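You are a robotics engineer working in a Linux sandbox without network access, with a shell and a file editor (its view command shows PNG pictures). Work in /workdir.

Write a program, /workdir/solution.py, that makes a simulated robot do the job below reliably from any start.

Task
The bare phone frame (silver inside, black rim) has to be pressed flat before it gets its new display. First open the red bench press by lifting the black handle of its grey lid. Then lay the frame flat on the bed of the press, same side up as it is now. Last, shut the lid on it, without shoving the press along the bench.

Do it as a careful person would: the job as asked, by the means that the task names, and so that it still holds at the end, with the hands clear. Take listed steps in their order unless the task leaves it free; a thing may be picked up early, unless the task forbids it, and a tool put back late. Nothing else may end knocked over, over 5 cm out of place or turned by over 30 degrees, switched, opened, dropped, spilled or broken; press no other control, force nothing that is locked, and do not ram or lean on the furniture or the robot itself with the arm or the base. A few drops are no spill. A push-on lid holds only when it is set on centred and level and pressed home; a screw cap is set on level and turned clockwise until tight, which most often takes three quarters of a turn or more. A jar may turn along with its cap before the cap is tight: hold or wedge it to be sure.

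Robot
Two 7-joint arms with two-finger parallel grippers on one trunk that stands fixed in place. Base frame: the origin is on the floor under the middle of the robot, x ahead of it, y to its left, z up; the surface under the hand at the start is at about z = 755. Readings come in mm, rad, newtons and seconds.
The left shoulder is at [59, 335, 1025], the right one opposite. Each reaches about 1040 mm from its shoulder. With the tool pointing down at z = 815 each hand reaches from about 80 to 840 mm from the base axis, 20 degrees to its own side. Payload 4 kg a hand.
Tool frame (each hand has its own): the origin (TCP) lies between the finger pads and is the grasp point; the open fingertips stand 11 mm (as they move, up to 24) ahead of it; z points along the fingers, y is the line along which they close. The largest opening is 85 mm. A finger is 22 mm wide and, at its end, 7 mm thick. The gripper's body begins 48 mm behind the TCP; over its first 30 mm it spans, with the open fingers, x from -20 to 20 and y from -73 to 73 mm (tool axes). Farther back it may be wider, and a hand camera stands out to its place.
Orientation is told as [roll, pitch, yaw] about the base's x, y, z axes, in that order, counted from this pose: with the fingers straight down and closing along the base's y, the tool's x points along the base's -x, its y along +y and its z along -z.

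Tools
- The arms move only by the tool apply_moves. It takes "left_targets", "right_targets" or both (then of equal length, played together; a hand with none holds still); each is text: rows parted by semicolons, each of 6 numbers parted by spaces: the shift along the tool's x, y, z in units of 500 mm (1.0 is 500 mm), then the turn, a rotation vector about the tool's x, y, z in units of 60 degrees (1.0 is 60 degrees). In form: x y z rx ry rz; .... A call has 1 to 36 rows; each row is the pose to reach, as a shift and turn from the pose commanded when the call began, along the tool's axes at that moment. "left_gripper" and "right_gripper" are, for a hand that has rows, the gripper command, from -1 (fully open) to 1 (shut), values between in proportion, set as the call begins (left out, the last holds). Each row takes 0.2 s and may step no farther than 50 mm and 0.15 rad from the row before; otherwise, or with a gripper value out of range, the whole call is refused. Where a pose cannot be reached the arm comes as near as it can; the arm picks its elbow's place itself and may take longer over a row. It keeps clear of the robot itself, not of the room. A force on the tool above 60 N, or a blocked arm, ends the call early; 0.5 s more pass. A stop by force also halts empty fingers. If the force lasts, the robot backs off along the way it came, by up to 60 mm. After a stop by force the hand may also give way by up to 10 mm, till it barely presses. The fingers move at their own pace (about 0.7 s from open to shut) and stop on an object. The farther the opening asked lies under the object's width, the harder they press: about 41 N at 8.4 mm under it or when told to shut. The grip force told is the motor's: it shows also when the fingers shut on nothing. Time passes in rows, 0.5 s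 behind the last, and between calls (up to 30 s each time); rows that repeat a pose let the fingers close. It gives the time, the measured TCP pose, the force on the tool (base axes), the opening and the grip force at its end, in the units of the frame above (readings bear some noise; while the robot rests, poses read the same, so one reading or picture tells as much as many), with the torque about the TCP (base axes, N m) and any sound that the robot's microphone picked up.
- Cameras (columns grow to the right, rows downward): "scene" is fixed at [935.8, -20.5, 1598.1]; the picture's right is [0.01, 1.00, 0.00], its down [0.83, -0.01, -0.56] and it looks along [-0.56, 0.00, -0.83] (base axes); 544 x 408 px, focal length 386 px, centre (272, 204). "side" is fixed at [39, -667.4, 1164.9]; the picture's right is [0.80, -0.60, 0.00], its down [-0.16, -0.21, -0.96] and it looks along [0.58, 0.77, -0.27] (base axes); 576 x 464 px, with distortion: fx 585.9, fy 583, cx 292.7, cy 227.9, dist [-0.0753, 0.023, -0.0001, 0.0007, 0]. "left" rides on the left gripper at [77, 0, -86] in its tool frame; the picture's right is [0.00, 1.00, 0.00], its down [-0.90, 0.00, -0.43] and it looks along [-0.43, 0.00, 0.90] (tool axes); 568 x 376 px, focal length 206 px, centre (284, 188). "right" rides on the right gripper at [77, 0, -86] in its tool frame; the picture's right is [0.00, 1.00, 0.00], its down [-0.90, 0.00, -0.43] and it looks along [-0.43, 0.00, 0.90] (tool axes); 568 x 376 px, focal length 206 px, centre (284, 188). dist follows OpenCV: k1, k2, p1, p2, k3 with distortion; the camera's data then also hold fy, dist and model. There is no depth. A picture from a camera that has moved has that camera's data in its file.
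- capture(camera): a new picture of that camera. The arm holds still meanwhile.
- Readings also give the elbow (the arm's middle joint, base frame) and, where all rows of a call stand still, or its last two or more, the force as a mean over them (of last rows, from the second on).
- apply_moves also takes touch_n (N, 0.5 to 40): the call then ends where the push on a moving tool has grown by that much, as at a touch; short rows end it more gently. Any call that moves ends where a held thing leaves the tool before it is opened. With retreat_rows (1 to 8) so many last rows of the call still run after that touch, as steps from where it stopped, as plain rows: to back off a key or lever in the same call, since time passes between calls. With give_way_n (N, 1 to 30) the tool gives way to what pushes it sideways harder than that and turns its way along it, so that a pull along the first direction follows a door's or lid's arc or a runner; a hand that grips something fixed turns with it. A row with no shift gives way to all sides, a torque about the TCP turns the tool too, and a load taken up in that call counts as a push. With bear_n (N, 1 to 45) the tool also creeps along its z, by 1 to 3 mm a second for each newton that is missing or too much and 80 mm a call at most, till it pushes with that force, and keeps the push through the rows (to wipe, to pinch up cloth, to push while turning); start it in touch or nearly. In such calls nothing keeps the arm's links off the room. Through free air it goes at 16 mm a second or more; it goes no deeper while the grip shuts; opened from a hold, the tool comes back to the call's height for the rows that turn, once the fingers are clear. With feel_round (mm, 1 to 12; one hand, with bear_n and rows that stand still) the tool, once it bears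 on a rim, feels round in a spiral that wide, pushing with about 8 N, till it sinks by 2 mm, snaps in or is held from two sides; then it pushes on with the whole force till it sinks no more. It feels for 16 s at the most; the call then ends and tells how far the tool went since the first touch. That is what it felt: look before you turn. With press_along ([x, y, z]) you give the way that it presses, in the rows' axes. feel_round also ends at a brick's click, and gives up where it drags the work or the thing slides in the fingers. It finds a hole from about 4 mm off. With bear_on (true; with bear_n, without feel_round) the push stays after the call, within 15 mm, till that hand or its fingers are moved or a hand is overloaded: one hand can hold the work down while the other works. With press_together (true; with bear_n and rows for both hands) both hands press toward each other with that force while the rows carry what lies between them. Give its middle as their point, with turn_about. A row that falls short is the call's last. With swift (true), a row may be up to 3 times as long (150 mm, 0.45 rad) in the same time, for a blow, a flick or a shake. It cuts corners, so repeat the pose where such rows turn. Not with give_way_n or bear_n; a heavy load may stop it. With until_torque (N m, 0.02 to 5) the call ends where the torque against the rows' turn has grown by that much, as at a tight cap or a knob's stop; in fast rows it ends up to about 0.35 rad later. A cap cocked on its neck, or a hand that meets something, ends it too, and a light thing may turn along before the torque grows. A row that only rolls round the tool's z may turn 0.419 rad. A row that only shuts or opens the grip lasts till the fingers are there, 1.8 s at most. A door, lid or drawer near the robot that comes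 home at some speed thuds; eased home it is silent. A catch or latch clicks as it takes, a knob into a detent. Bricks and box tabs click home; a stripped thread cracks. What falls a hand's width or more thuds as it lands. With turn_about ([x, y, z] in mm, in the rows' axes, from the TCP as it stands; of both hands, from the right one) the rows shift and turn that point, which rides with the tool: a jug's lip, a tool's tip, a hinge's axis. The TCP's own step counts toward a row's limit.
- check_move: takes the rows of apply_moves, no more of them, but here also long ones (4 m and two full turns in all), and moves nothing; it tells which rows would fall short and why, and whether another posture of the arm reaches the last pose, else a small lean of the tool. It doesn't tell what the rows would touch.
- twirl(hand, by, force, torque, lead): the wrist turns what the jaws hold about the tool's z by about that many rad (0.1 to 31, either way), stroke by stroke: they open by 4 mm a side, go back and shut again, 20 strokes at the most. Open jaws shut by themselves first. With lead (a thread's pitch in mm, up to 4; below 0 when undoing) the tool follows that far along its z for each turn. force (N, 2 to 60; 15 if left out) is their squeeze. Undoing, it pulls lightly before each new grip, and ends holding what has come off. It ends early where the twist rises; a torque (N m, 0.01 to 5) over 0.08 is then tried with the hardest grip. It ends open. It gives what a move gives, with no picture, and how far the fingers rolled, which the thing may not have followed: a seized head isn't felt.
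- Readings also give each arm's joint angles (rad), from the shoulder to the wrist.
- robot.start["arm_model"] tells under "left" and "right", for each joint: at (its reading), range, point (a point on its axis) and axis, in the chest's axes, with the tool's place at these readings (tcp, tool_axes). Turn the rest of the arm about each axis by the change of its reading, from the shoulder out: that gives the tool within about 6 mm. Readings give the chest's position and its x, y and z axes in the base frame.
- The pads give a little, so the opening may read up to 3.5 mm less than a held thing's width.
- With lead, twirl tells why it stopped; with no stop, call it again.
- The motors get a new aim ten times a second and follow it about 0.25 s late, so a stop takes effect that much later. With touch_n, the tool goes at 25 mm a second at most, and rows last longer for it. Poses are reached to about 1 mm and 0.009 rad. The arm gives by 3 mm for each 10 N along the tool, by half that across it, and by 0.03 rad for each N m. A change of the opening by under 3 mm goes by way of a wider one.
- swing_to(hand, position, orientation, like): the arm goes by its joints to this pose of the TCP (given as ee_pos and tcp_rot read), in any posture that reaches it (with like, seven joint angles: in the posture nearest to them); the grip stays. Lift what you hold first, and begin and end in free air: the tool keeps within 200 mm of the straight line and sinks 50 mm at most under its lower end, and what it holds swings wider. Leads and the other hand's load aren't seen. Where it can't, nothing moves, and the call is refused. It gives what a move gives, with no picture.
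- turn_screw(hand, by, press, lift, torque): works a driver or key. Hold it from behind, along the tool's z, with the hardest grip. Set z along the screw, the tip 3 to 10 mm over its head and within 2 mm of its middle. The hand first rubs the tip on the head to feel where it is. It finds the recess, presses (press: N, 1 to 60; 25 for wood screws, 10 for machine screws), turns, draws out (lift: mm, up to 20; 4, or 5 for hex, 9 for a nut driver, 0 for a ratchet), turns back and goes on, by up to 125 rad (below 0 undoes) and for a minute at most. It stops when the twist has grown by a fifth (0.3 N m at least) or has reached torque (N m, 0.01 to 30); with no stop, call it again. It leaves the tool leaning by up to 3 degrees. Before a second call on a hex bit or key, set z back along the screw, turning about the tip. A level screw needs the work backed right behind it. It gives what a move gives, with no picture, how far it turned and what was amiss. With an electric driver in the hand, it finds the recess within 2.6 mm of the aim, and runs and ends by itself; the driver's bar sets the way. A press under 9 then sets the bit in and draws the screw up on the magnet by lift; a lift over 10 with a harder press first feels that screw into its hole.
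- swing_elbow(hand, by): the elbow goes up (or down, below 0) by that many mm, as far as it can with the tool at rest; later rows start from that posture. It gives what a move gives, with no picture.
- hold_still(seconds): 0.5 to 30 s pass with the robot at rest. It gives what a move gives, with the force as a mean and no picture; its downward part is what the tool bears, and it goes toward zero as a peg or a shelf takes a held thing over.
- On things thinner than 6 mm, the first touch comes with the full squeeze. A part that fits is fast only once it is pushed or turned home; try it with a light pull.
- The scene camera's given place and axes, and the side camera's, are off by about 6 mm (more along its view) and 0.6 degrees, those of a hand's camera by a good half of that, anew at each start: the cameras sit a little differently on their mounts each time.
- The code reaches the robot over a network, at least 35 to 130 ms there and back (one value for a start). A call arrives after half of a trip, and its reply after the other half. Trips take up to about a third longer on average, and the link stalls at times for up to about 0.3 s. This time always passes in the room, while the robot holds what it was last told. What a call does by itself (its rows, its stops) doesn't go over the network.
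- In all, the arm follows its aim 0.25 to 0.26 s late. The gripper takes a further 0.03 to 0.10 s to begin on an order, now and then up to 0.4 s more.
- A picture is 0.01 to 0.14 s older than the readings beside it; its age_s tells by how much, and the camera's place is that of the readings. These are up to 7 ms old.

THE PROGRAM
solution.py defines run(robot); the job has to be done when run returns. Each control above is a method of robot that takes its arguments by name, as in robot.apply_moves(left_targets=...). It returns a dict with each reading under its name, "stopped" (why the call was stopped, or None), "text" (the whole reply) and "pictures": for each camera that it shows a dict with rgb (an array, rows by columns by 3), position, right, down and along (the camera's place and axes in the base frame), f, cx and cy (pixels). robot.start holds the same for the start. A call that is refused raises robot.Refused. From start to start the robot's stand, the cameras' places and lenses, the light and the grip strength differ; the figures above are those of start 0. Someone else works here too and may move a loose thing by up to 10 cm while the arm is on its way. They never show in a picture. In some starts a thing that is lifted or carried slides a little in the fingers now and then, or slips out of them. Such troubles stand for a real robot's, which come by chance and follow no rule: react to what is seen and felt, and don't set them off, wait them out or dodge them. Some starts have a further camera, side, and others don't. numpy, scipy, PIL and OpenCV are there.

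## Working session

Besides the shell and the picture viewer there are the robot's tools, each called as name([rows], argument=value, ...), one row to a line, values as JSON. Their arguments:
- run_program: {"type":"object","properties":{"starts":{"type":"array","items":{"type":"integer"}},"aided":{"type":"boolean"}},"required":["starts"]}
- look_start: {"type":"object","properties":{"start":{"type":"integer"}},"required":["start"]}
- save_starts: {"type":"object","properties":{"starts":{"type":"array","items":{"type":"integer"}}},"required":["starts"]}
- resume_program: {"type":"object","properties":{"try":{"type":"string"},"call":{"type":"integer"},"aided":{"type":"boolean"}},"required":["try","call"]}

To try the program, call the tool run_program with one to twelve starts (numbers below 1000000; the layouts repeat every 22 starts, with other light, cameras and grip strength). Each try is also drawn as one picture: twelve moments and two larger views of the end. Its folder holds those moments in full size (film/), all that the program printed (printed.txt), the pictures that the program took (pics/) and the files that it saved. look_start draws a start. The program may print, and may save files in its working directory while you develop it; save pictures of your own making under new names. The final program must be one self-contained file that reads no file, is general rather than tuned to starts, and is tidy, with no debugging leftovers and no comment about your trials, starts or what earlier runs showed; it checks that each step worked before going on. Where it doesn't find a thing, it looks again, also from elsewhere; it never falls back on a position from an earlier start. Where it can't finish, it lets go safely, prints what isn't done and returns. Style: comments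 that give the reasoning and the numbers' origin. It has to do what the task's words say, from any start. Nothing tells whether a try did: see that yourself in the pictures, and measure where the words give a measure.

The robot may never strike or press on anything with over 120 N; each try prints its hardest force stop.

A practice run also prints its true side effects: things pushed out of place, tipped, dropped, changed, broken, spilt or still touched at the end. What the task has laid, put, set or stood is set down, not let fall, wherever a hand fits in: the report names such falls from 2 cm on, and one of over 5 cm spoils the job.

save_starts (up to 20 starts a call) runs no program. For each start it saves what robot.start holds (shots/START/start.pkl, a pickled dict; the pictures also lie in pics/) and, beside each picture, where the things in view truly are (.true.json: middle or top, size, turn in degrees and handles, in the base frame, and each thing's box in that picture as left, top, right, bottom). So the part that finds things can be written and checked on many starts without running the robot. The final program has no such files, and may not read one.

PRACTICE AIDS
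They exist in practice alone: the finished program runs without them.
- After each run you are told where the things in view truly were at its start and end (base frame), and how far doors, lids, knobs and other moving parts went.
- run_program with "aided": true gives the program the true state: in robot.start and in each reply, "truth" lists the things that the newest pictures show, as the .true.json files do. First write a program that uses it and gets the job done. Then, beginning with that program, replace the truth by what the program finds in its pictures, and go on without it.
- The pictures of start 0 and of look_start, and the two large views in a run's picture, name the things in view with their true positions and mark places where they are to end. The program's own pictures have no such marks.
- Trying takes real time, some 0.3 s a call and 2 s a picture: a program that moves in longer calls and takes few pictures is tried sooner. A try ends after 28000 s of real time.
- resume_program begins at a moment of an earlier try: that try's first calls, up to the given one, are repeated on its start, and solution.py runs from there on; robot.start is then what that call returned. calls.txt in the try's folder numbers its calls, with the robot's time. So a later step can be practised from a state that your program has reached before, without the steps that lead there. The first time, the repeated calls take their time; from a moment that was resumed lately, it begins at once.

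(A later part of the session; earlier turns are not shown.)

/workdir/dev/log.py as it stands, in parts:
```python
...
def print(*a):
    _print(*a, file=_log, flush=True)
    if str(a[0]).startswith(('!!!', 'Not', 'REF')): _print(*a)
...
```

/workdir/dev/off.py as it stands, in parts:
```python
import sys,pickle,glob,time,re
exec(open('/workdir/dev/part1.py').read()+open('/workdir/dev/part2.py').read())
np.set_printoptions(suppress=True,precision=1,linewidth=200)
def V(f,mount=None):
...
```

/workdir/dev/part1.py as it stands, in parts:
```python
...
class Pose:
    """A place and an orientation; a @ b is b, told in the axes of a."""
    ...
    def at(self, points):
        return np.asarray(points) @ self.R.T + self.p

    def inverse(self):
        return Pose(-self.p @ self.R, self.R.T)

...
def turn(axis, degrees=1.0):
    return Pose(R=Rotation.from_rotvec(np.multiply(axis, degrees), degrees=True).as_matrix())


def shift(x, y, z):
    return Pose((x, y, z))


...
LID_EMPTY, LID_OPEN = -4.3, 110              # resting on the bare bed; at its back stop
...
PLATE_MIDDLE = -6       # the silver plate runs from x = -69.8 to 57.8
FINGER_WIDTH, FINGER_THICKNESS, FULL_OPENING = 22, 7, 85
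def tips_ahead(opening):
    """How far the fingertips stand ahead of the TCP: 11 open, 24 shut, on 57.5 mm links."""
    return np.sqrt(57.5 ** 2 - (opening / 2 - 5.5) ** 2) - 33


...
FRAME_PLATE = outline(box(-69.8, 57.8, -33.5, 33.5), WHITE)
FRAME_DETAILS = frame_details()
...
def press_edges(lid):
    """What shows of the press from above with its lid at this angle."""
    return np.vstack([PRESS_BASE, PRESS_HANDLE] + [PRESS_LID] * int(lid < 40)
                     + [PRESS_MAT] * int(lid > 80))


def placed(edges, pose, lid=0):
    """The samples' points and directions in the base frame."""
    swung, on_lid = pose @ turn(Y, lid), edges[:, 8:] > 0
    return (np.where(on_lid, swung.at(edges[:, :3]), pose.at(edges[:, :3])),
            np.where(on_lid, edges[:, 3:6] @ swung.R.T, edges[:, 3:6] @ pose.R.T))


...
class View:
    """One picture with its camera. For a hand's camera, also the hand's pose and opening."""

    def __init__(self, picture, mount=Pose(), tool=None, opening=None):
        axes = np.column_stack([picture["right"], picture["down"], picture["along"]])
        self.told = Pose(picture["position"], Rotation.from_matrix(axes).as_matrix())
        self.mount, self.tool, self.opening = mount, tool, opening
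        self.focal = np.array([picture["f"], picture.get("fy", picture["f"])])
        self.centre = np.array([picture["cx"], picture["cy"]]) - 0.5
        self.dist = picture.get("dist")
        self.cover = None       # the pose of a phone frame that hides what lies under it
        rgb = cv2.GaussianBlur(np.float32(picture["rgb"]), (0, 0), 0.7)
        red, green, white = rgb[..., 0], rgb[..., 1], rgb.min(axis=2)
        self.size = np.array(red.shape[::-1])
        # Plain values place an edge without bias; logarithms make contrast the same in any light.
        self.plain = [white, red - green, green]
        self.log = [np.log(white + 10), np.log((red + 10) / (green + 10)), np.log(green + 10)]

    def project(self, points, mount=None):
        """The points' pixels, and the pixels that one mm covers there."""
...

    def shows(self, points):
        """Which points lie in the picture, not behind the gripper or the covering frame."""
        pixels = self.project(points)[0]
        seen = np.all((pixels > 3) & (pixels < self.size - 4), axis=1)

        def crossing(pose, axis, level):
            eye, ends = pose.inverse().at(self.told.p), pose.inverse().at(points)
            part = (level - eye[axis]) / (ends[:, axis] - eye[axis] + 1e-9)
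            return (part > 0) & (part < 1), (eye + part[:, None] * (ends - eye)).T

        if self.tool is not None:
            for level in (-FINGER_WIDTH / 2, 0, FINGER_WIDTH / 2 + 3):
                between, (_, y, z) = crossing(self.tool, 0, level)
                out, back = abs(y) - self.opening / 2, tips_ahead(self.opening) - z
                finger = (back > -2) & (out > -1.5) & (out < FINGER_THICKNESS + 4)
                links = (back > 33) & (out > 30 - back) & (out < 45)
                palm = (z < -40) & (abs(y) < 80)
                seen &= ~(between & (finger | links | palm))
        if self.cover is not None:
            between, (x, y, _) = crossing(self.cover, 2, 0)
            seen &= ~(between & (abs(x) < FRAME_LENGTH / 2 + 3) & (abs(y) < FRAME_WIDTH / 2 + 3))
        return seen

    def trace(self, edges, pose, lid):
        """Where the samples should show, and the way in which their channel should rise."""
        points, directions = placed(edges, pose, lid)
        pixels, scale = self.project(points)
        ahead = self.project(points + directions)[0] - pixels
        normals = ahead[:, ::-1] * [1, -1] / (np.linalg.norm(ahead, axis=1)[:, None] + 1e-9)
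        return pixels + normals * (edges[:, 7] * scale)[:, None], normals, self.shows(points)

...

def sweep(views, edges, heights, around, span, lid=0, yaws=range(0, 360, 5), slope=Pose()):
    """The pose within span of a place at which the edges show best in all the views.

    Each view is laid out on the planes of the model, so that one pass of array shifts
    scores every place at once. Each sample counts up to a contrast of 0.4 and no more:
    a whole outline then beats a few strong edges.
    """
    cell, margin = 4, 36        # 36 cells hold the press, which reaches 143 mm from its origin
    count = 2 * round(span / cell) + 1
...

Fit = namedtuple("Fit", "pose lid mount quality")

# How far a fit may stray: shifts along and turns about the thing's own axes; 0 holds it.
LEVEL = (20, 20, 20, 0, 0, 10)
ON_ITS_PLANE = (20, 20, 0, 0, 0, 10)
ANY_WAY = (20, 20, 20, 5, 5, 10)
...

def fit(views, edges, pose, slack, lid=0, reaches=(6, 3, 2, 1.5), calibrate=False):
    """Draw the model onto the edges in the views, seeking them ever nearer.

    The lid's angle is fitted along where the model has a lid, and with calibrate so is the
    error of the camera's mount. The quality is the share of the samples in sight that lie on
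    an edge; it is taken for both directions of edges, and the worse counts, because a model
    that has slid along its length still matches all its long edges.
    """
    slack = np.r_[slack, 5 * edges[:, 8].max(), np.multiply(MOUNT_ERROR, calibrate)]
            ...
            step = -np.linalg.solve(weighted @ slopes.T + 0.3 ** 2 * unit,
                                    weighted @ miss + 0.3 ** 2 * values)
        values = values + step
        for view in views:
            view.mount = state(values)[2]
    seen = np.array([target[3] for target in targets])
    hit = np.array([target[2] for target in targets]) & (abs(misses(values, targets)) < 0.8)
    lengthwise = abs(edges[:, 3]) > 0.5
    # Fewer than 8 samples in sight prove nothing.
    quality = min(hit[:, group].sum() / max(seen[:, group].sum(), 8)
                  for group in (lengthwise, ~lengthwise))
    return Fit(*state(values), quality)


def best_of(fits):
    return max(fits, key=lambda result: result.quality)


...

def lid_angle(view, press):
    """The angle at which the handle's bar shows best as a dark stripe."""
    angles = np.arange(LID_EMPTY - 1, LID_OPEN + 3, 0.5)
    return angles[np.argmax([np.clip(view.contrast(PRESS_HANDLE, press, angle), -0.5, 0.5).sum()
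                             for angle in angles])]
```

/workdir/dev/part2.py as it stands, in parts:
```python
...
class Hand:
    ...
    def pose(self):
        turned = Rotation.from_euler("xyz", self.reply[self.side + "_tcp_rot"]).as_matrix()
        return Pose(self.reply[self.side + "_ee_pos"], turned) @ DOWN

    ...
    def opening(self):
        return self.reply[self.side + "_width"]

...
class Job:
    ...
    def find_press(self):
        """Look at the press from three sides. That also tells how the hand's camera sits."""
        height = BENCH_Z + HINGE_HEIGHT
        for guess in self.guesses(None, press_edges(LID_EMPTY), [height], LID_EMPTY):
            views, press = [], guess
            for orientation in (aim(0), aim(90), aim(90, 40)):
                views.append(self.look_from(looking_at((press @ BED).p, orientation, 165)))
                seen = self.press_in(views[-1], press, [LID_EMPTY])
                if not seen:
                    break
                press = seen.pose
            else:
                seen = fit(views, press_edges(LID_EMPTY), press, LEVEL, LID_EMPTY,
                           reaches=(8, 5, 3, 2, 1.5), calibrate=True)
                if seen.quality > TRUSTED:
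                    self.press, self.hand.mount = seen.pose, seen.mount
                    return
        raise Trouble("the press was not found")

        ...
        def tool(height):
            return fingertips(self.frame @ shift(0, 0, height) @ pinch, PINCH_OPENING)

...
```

View /tmp/m.png

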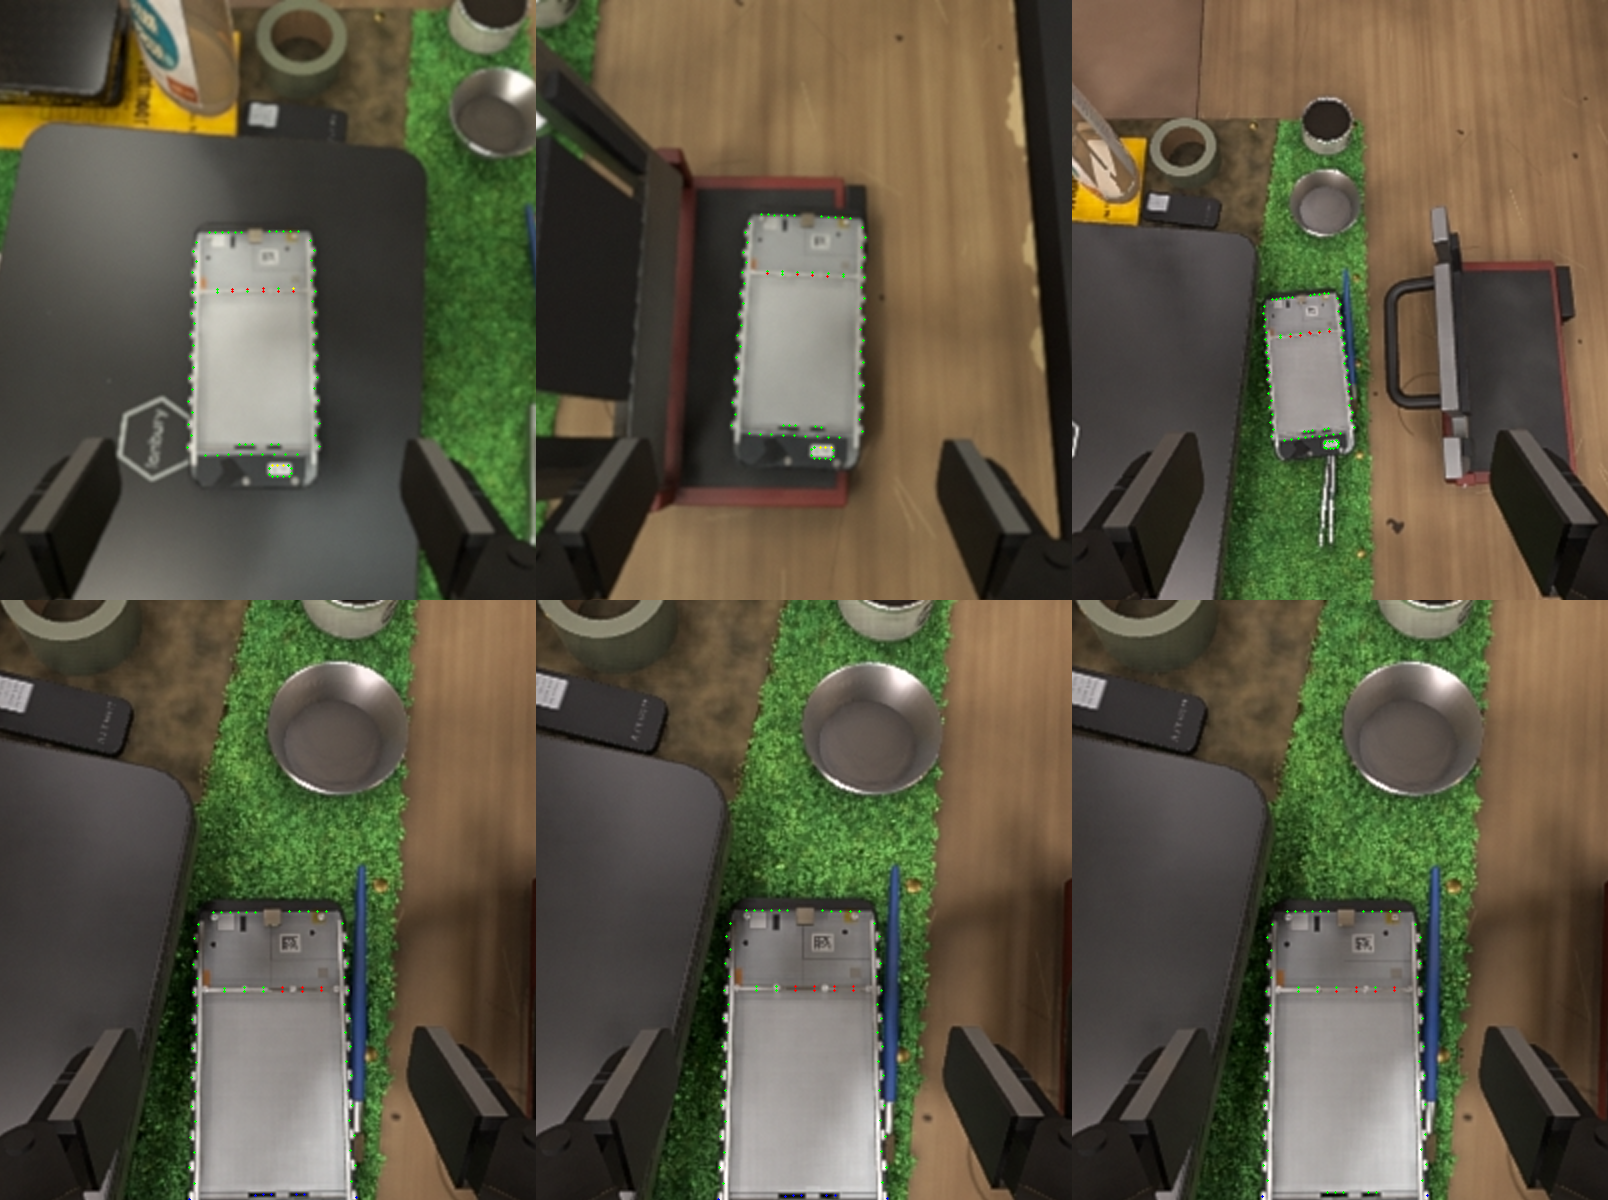

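```bash
cd /workdir && for r in runs/00[789]_*; do echo $r; grep -E "swing_lid<(open|shut)_lid +n" $r/log.txt | grep -vE "move|grip" | cut -c1-125,160-300; done 2>/dev/null | head -60
```

```text
runs/007_start1
runs/008_start2
runs/008_start3
runs/008_start4
runs/008_start5
runs/008_start6
runs/008_start7
runs/009_start10
  80.0 swing_lid<open_lid                           n27 [471.6 -40.7 873.9] rot[17.  1. 89.] F[ 1. -1.  0.] w9.7 g15 q[ 0.4  eard: thud']
  83.2 swing_lid<open_lid                           n13 [481.9 -40.8 865.4] rot[20.  0. 89.] F[-4.  3.  1.] w10.0 g15 q[ 0.4 
 174.9 swing_lid<shut_lid                           n26 [338.4 -40.8 846.2] rot[-16.   0.  90.] F[-2.  0. -8.] w9.6 g19 q[ 0.
 180.8 swing_lid<shut_lid                           n27 [332.2 -40.5 835.5] rot[-20.  -0.  90.] F[ 0. -1. -5.] w9.6 g18 q[ 1.TOP:row 26 (left hand): the force on the tool changed by as much as was asked; the  ['heard: thud']
runs/009_start3
  39.7 swing_lid<open_lid                           n27 [521.7  10.1 874.2] rot[17. -0. 89.] F[ 0.  4. -0.] w9.5 g18 q[ 0.4  eard: thud']
  43.0 swing_lid<open_lid                           n13 [532.2   9.9 865.7] rot[20. -0. 89.] F[-4.  5.  4.] w9.5 g18 q[ 0.4  
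 134.2 swing_lid<shut_lid                           n26 [386.5   8.7 842.9] rot[-16.   1.  89.] F[-2. -6. -7.] w9.6 g15 q[ 0.
 139.9 swing_lid<shut_lid                           n27 [382.1   8.7 835.5] rot[-19.   1.  89.] F[ 1. -3.  0.] w9.6 g15 q[ 0.TOP:row 25 (left hand): the force on the tool changed by as much as was asked; the  
runs/009_start6
  39.1 swing_lid<open_lid                           n27 [522.3  10.2 875.3] rot[17.  0. 89.] F[-0.  2. -0.] w10.2 g16 q[ 0.4 heard: thud']
  42.3 swing_lid<open_lid                           n13 [532.5  10.1 866.6] rot[20. -0. 89.] F[-4.  2.  2.] w10.2 g17 q[ 0.4 
 180.9 swing_lid<shut_lid                           n26 [387.6  10.5 846.1] rot[-16.   0.  90.] F[-3. -2. -6.] w9.7 g17 q[ 0.
 187.1 swing_lid<shut_lid                           n27 [381.8  10.4 836.4] rot[-20.  -0.  90.] F[-2. -1. -1.] w9.7 g17 q[ 0.TOP:row 27 (left hand): the force on the tool changed by as much as was asked; the  ['heard: thud']
runs/009_start7
  39.2 swing_lid<open_lid                           n27 [471.3 -41.2 873.6] rot[17.  1. 90.] F[ 2. -3. -0.] w9.7 g15 q[ 0.5  eard: thud']
  42.5 swing_lid<open_lid                           n13 [481.8 -41.  864.9] rot[20.  1. 90.] F[-4.  0.  5.] w9.7 g14 q[ 0.5  
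runs/009_start8
  40.9 swing_lid<open_lid                           n27 [472.2   9.  874.6] rot[16.  1. 90.] F[ 1. -4. -1.] w10.1 g12 q[ 0.4 heard: thud']
  44.2 swing_lid<open_lid                           n13 [482.5   9.1 866.5] rot[20.  0. 90.] F[-4. -0.  5.] w10.1 g11 q[ 0.4 
 136.5 swing_lid<shut_lid                           n26 [337.6  10.4 843.3] rot[-16.  -0.  90.] F[-2. -1. -5.] w9.5 g15 q[ 0.
 142.2 swing_lid<shut_lid                           n27 [332.7  10.2 834.3] rot[-20.  -0.  90.] F[1. 0. 0.] w9.5 g14 q[ 0.9  :row 25 (left hand): the force on the tool changed by as much as was asked; the  
runs/009_start9
```

```bash
cd /workdir && cp dev/part1.py dev/part1_old.py && cp dev/part2.py dev/part2_old.py && python - <<'E'
s=open('dev/part1.py').read()
# cover is not needed
s=s.replace("        self.cover = None       # the pose of a phone frame that hides what lies under it\n","")
a=s.index("    def shows(self, points):"); b=s.index("    def trace(self")
s=s[:a]+'''    def shows(self, points):
        """Which points lie in the picture and not behind the gripper."""
        pixels = self.project(points)[0]
        seen = np.all((pixels > 3) & (pixels < self.size - 4), axis=1)
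        eye, ends = (self.tool.inverse().at(place) for place in (self.told.p, points))
        # Follow each line of sight to the fingers' far side, middle and near side.
        for x in (-FINGER_WIDTH / 2, 0, FINGER_WIDTH / 2 + 3):
            part = (x - eye[0]) / (ends[:, 0] - eye[0] + 1e-9)
            _, y, z = (eye + part[:, None] * (ends - eye)).T
            out, back = abs(y) - self.opening / 2, tips_ahead(self.opening) - z
            finger = (back > -2) & (out > -1.5) & (out < FINGER_THICKNESS + 4)
            links = (back > 33) & (out > 30 - back) & (out < 45)
            palm = (z < -40) & (abs(y) < 80)
            seen &= ~((part > 0) & (part < 1) & (finger | links | palm))
        return seen

'''+s[b:]
s=s.replace('''    """One picture with its camera. For a hand's camera, also the hand's pose and opening."""

    def __init__(self, picture, mount=Pose(), tool=None, opening=None):''','''    """One picture from the hand's camera, with the hand's pose and opening at that time."""

    def __init__(self, picture, mount, tool, opening):''')
a=s.index("def sweep("); b=s.index("Fit = namedtuple")
s=s[:a]+'''def sweep(view, edges, around, span, heights, slope=Pose(), lid=0):
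    """The three poses within span of a place at which the edges show best, the best first.

    The view is laid out on the planes of the model, so that one pass of array shifts scores
    every place at once. Each sample counts up to a contrast of 0.4 and no more: a whole
    outline then beats a few strong edges. Steps of 4 mm and 5 degrees suit the fit's reach.
    """
    cell, margin = 4, 36        # 36 cells hold the press, which reaches 143 mm from its origin
    count = 2 * round(span / cell) + 1
    steps = cell * (np.arange(count + 2 * margin) - count // 2 - margin)
    grid = np.stack(np.broadcast_arrays(around[0] + steps[:, None], around[1] + steps, 0), axis=-1)
    edges = edges[edges[:, 7] == 0][::2]
    points, directions = placed(edges, slope, lid)
    across = 4.5 * np.cross(Z, directions)
    layers = list(zip(edges[:, 6].astype(int), 10 * np.round(points[:, 2] / 10)))
    best, where = np.zeros((count, count), np.float32), np.zeros((count, count, 2))
    for height in heights:
        plans = {}
        for channel, z in set(layers):
            pixels, scale = view.project(grid + (height + z) * Z)
            blurred = cv2.GaussianBlur(view.log[channel], (0, 0), 0.4 * cell * np.median(scale))
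            plans[channel, z] = cv2.remap(blurred, np.float32(pixels), None, cv2.INTER_LINEAR,
                                          borderMode=cv2.BORDER_REPLICATE)
        for yaw in range(0, 360, 5):
            highs, lows = (np.rint(turn(Z, yaw).at(points + side) / cell).astype(int) + margin
                           for side in (across, -across))
            score = sum(np.clip(plans[layer][a:a + count, b:b + count]
                                - plans[layer][c:c + count, d:d + count], -0.4, 0.4)
                        for layer, (a, b, _), (c, d, _) in zip(layers, highs, lows))
            where[score > best] = height, yaw
            best = np.maximum(best, score)
    peaks = np.argwhere(best == cv2.dilate(best, np.ones((15, 15))))
    return [Pose(grid[i + margin, j + margin] + where[i, j, 0] * Z) @ turn(Z, where[i, j, 1]) @ slope
            for i, j in sorted(peaks, key=lambda peak: -best[tuple(peak)])[:3]]


'''+s[b:]
s=s.replace('''    # Fewer than 8 samples in sight prove nothing.
    quality = min(hit[:, group].sum() / max(seen[:, group].sum(), 8)
''','''    # Less than 0.4 of the model in sight proves little.
    quality = min(hit[:, group].sum() / max(seen[:, group].sum(), 0.4 * group.sum())
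''')
a=s.index("def best_of("); b=s.index("def lid_angle(")
s=s[:a]+'''def best_of(fits, enough=1.0):
    """The first fit that is good enough, or else the best one."""
    tried = []
    for result in fits:
        tried.append(result)
        if result.quality >= enough:
            break
    return max(tried, key=lambda result: result.quality)


def fit_frame(view, guess):
    """Fit the plate, then the details. Only they tell which way round the frame is.

    A rough guess can lead the fit to a false slope, so it is also tried with its slope held.
    """
    plates = [fit([view], FRAME_PLATE, guess, slack, reaches=(8, 5, 3)).pose
              for slack in (SLOPE_HELD, ANY_WAY)]
    plates += [plate @ shift(2 * PLATE_MIDDLE, 0, 0) @ turn(Z, 180) for plate in plates]
    seen = best_of(fit([view], FRAME_DETAILS, plate, ANY_WAY, reaches=(3, 2, 1.5))
                   for plate in plates)
    # A rough surface has edges everywhere and fits any model; the plate is told by its grey.
    grey = view.tint(seen.pose.at(np.outer(np.arange(-65, 55, 5), X))) < 0.25
    return seen._replace(quality=seen.quality * grey)


def fit_press(view, guess, lid, slack=SLOPE_HELD):
    return fit([view], press_edges(lid), guess, slack, lid)


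'''+s[b:]
s=s.replace("LEVEL = (20, 20, 20, 0, 0, 10)","SLOPE_HELD = (20, 20, 20, 0, 0, 10)")
s=s.replace("reaches=(6, 3, 2, 1.5), calibrate","reaches=(8, 5, 3, 2, 1.5), calibrate")
s=s.replace('''    def trace(self, edges, pose, lid):''','''    def tint(self, points):
        """How far the colour at most of the points is from grey (0.1 is a tenth)."""
        spots = self.project(points)[0].T[::-1]
        white, red, green = (map_coordinates(channel, spots, order=1, mode="nearest")
                             for channel in self.log)
        return np.median(np.maximum(abs(red), green - white))

    def trace(self, edges, pose, lid):''')
open('dev/part1.py','w').write(s)
E
cat > dev/t_wide.py <<'E'
exec(open('/workdir/dev/off.py').read())
for f in sorted(glob.glob('runs/00[789]_*/v*_left.pkl')):
    v=V(f)
    if 'guesses' not in v.who: continue
    if 'start7' in f and int(f.split('/v')[1][:2])>14: continue
    t=time.time(); out=[]
    if 'find_press' in v.who:
        for g in sweep(v,press_edges(LID_EMPTY),(580,0),400,[792],lid=LID_EMPTY):
            r=fit_press(v,g,LID_EMPTY); out.append('P %s q%.2f'%(r.pose.p-v.press.p,r.quality))
    if v.frame:
      for g in sweep(v,FRAME_PLATE,(580,0),400,[761,780,799]):
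        r=fit_frame(v,g); out.append('F %s q%.2f'%((r.pose.p-v.frame.p).round(),r.quality))
    print(f[5:22],' '.join(out),'%.1fs'%(time.time()-t))
E
python dev/t_wide.py
```

```text
007_start1/v02_le P [-3.2  3.6  1.1] q0.78 P [-94.    3.1  -5.6] q0.33 P [433.3 197.4   6.8] q0.03 F [ -8. 269.  11.] q0.29 F [ 104. -265.  -33.] q0.28 F [ 65. 264. -27.] q0.20 3.8s
007_start1/v10_le F [-35. 260.  48.] q0.29 F [  96. -252.  -65.] q0.38 F [ 82. 268. -39.] q0.20 2.8s
008_start2/v00_le P [0.3 1.9 1.8] q0.74 P [-92.4   0.5  -3.9] q0.52 P [-118.3    0.5  -12. ] q0.43 F [-5.  2. 10.] q1.00 F [ 166. -399. -251.] q0.41 F [  24. -294.  -20.] q0.00 4.3s
008_start2/v07_le F [-3.  5.  6.] q0.89 F [ 175. -393. -250.] q0.57 F [  -8. -295.  -56.] q0.00 2.2s
008_start3/v00_le P [-0.1  0.8  4. ] q0.67 P [-95.4   0.3  -1.2] q0.56 P [ 310.7 -256.   -52.9] q0.06 F [-5.  1.  4.] q0.98 F [-5.  1.  4.] q0.98 F [108. 264. -37.] q0.27 3.5s
008_start3/v07_le F [-1.  1. -1.] q0.89 F [-1.  1. -1.] q0.89 F [ -21. -296.  -51.] q0.00 2.3s
008_start3/v14_le F [ 5. 17. 14.] q0.40 F [ 256. -263.    4.] q0.00 F [303. 281.  -6.] q0.35 2.4s
008_start3/v16_le F [ 2.  5. -3.] q0.42 F [305. 281.  -8.] q0.43 F [ 266. -265.   10.] q0.36 2.2s
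008_start3/v18_le F [ 2.  5. -0.] q0.42 F [ 182. -282.  -25.] q0.00 F [ 257. -257.    7.] q0.00 2.2s
008_start3/v20_le F [ 2.  6. -1.] q0.38 F [ 179. -278.  -20.] q0.43 F [ 253. -250.   19.] q0.00 2.6s
008_start3/v22_le F [ 1.  6. -3.] q0.42 F [ 237. -258.   19.] q0.28 F [303. 281.  -7.] q0.39 2.5s
008_start3/v24_le F [-0.  6.  2.] q0.42 F [312. 289. -12.] q0.26 F [ 243. -246.    1.] q0.00 2.1s
008_start3/v26_le F [ 1.  5. -2.] q0.42 F [ 264. -261.   18.] q0.32 F [312. 282. -12.] q0.37 2.1s
008_start3/v28_le F [ 5. 17. 10.] q0.40 F [ 280. -293.  -28.] q0.34 F [ 126. -285.   30.] q0.00 2.1s
008_start3/v30_le F [ 2.  4. -3.] q0.42 F [ 262. -262.   18.] q0.34 F [315. 288. -12.] q0.26 2.4s
008_start3/v32_le F [ 1.  6. -0.] q0.42 F [ 284. -299.  -32.] q0.00 F [328. 279.  -1.] q0.26 2.8s
008_start3/v34_le F [ 2.  5. -0.] q0.42 F [ 254. -263.   -0.] q0.34 F [301. 279.  -2.] q0.39 2.2s
008_start3/v36_le F [ 2.  6. -4.] q0.40 F [ 229. -234.   33.] q0.28 F [ 183. -283.  -27.] q0.00 2.2s
008_start3/v38_le F [ 2.  5. -1.] q0.40 F [ 250. -254.   19.] q0.00 F [ 182. -284.  -28.] q0.39 2.2s
008_start4/v00_le P [ 1.6 -0.9 -5.4] q0.74 P [-93.   -3.  -15.5] q0.60 P [ 357.6 -258.8   -5.8] q0.15 F [ 0. -2. -2.] q0.82 F [ 0. -2. -2.] q0.82 F [  25. -231.    2.] q0.28 3.8s
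008_start4/v10_le F [-2.  2.  3.] q0.89 F [  34. -220.   11.] q0.23 F [  50. -267.  -50.] q0.28 2.5s
008_start5/v00_le P [ 2.8  0.4 -3.4] q0.73 P [-89.7  -0.5  -8.7] q0.37 P [-121.3   -0.6  -10.9] q0.12 F [-1. -0.  2.] q0.84 F [ 162. -391. -242.] q0.00 F [  42. -288.   -2.] q0.00 3.4s
008_start5/v07_le F [-3.  4.  8.] q0.73 F [-3.  4.  8.] q0.73 F [ 110. -299. -113.] q0.68 3.2s
008_start6/v00_le P [ 2.1 -3.4  2.8] q0.71 P [-89.7  -5.5  -7.8] q0.43 P [ 310.4 -326.6   -4.9] q0.09 F [-3. -0.  6.] q0.82 F [-3. -0.  6.] q0.80 F [152. 276. -61.] q0.24 3.7s
008_start6/v07_le F [-2.  2.  5.] q0.78 F [-2.  2.  5.] q0.78 F [156. 279. -65.] q0.23 2.1s
008_start7/v00_le P [-0.8 -4.4  3.3] q0.68 P [-96.1  -7.3  -5.1] q0.57 P [ 180.5 -230.2   10.8] q0.19 F [-4. -2.  5.] q0.91 F [-4. -2.  5.] q0.91 F [  22. -274.  -40.] q0.00 3.3s
008_start7/v07_le F [-2.  2.  2.] q0.80 F [-2.  2.  2.] q0.80 F [  25. -231.   -5.] q0.17 2.1s
009_start10/v00_l P [ 3.3  0.7 -6.5] q0.74 P [-89.8  -0.1 -13.5] q0.46 P [ 362.3 -258.2  -13.8] q0.27 F [-0.  2. -3.] q0.87 F [ 0.  2. -3.] q0.87 F [  33. -234.  -22.] q0.40 3.4s
009_start10/v11_l P [ 3.8  0.8 -7. ] q0.76 P [-89.4  -1.2 -14.4] q0.60 P [ 361.5 -256.6  -12.2] q0.27 F [ 0.  2. -3.] q0.87 F [ 0.  2. -3.] q0.87 F [  66. -302. -102.] q0.00 3.4s
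009_start10/v21_l F [-4.  3.  6.] q0.91 F [-4.  4.  7.] q0.91 F [-4.  3.  6.] q0.91 2.0s
009_start3/v00_le P [0.5 0.4 4.6] q0.66 P [-95.1  -0.1  -1.6] q0.55 P [ 308.4 -369.6  -74.4] q0.09 F [-4.  1.  4.] q0.84 F [ 96. 262. -33.] q0.35 F [  63. -285.  -16.] q0.41 3.4s
009_start3/v07_le F [-6. -1.  8.] q0.89 F [-6. -1.  8.] q0.89 F [130. 259. -30.] q0.21 2.0s
009_start6/v00_le P [ 2.2 -3.1  3. ] q0.71 P [-89.2  -5.4  -7.9] q0.43 P [ 303.8 -142.4   10.6] q0.17 F [-4.  0.  9.] q0.82 F [  27. -245.    5.] q0.00 F [  68. -287.  -18.] q0.36 3.7s
009_start6/v07_le F [-4.  3.  8.] q0.76 F [-4.  3.  8.] q0.76 F [  65. -284.  -25.] q0.00 1.8s
009_start7/v00_le P [-1.9 -4.8  1.5] q0.68 P [-98.5  -8.8  -9.4] q0.48 P [ 362.8 -266.6  -11.3] q0.18 F [-7. -1.  9.] q0.96 F [-7. -1.  9.] q0.96 F [  42. -270.  -45.] q0.00 3.4s
009_start7/v07_le F [-2.  1.  1.] q0.89 F [-2.  1.  1.] q0.89 F [  44. -263.  -43.] q0.28 2.1s
009_start7/v14_le F [ 195. -117.  -41.] q0.00 F [ 161. -140.  -53.] q0.00 F [ 157. -132.  -47.] q0.00 2.3s
009_start8/v00_le P [ 1.4 -0.5  0.2] q0.73 P [-92.7  -1.4  -6.2] q0.58 P [ 261.6 -223.3    4.9] q0.24 F [-4.  1.  9.] q0.89 F [120. 273. -45.] q0.26 F [  84. -274.  -59.] q0.52 4.2s
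009_start8/v07_le F [-2.  3.  4.] q0.87 F [-2.  3.  4.] q0.87 F [129. 269. -47.] q0.39 2.4s
009_start9/v00_le P [0.6 0.1 9.8] q0.69 P [-91.9  -1.3   0. ] q0.31 P [ 258.7 -260.7    3.3] q0.12 F [-5.  2. 14.] q0.84 F [-5.  2. 15.] q0.84 F [ -21. -301.  -49.] q0.00 3.5s
009_start9/v13_le P [ 0.4  0.9 10.6] q0.68 P [-92.5  -1.1   0.1] q0.41 P [ 258.2 -260.1    3. ] q0.15 F [-5.  2. 13.] q0.84 F [ -22. -299.  -46.] q0.00 F [  71. -293.  -28.] q0.00 4.0s
009_start9/v27_le P [ 0.8  0.6 10.6] q0.73 P [-91.7  -0.9  -0.8] q0.49 P [ 257.7 -261.5    2.5] q0.15 F [-4.  1. 12.] q0.80 F [ -23. -294.  -43.] q0.00 F [153. 279. -56.] q0.27 4.9s
009_start9/v39_le P [ 0.7  0.7 10.6] q0.73 P [-92.5  -0.9  -1.6] q0.42 P [ 330.3 -225.7  -51.8] q0.29 F [-6.  3. 15.] q0.80 F [  79. -297.  -29.] q0.34 F [125. 270. -44.] q0.30 4.1s
```

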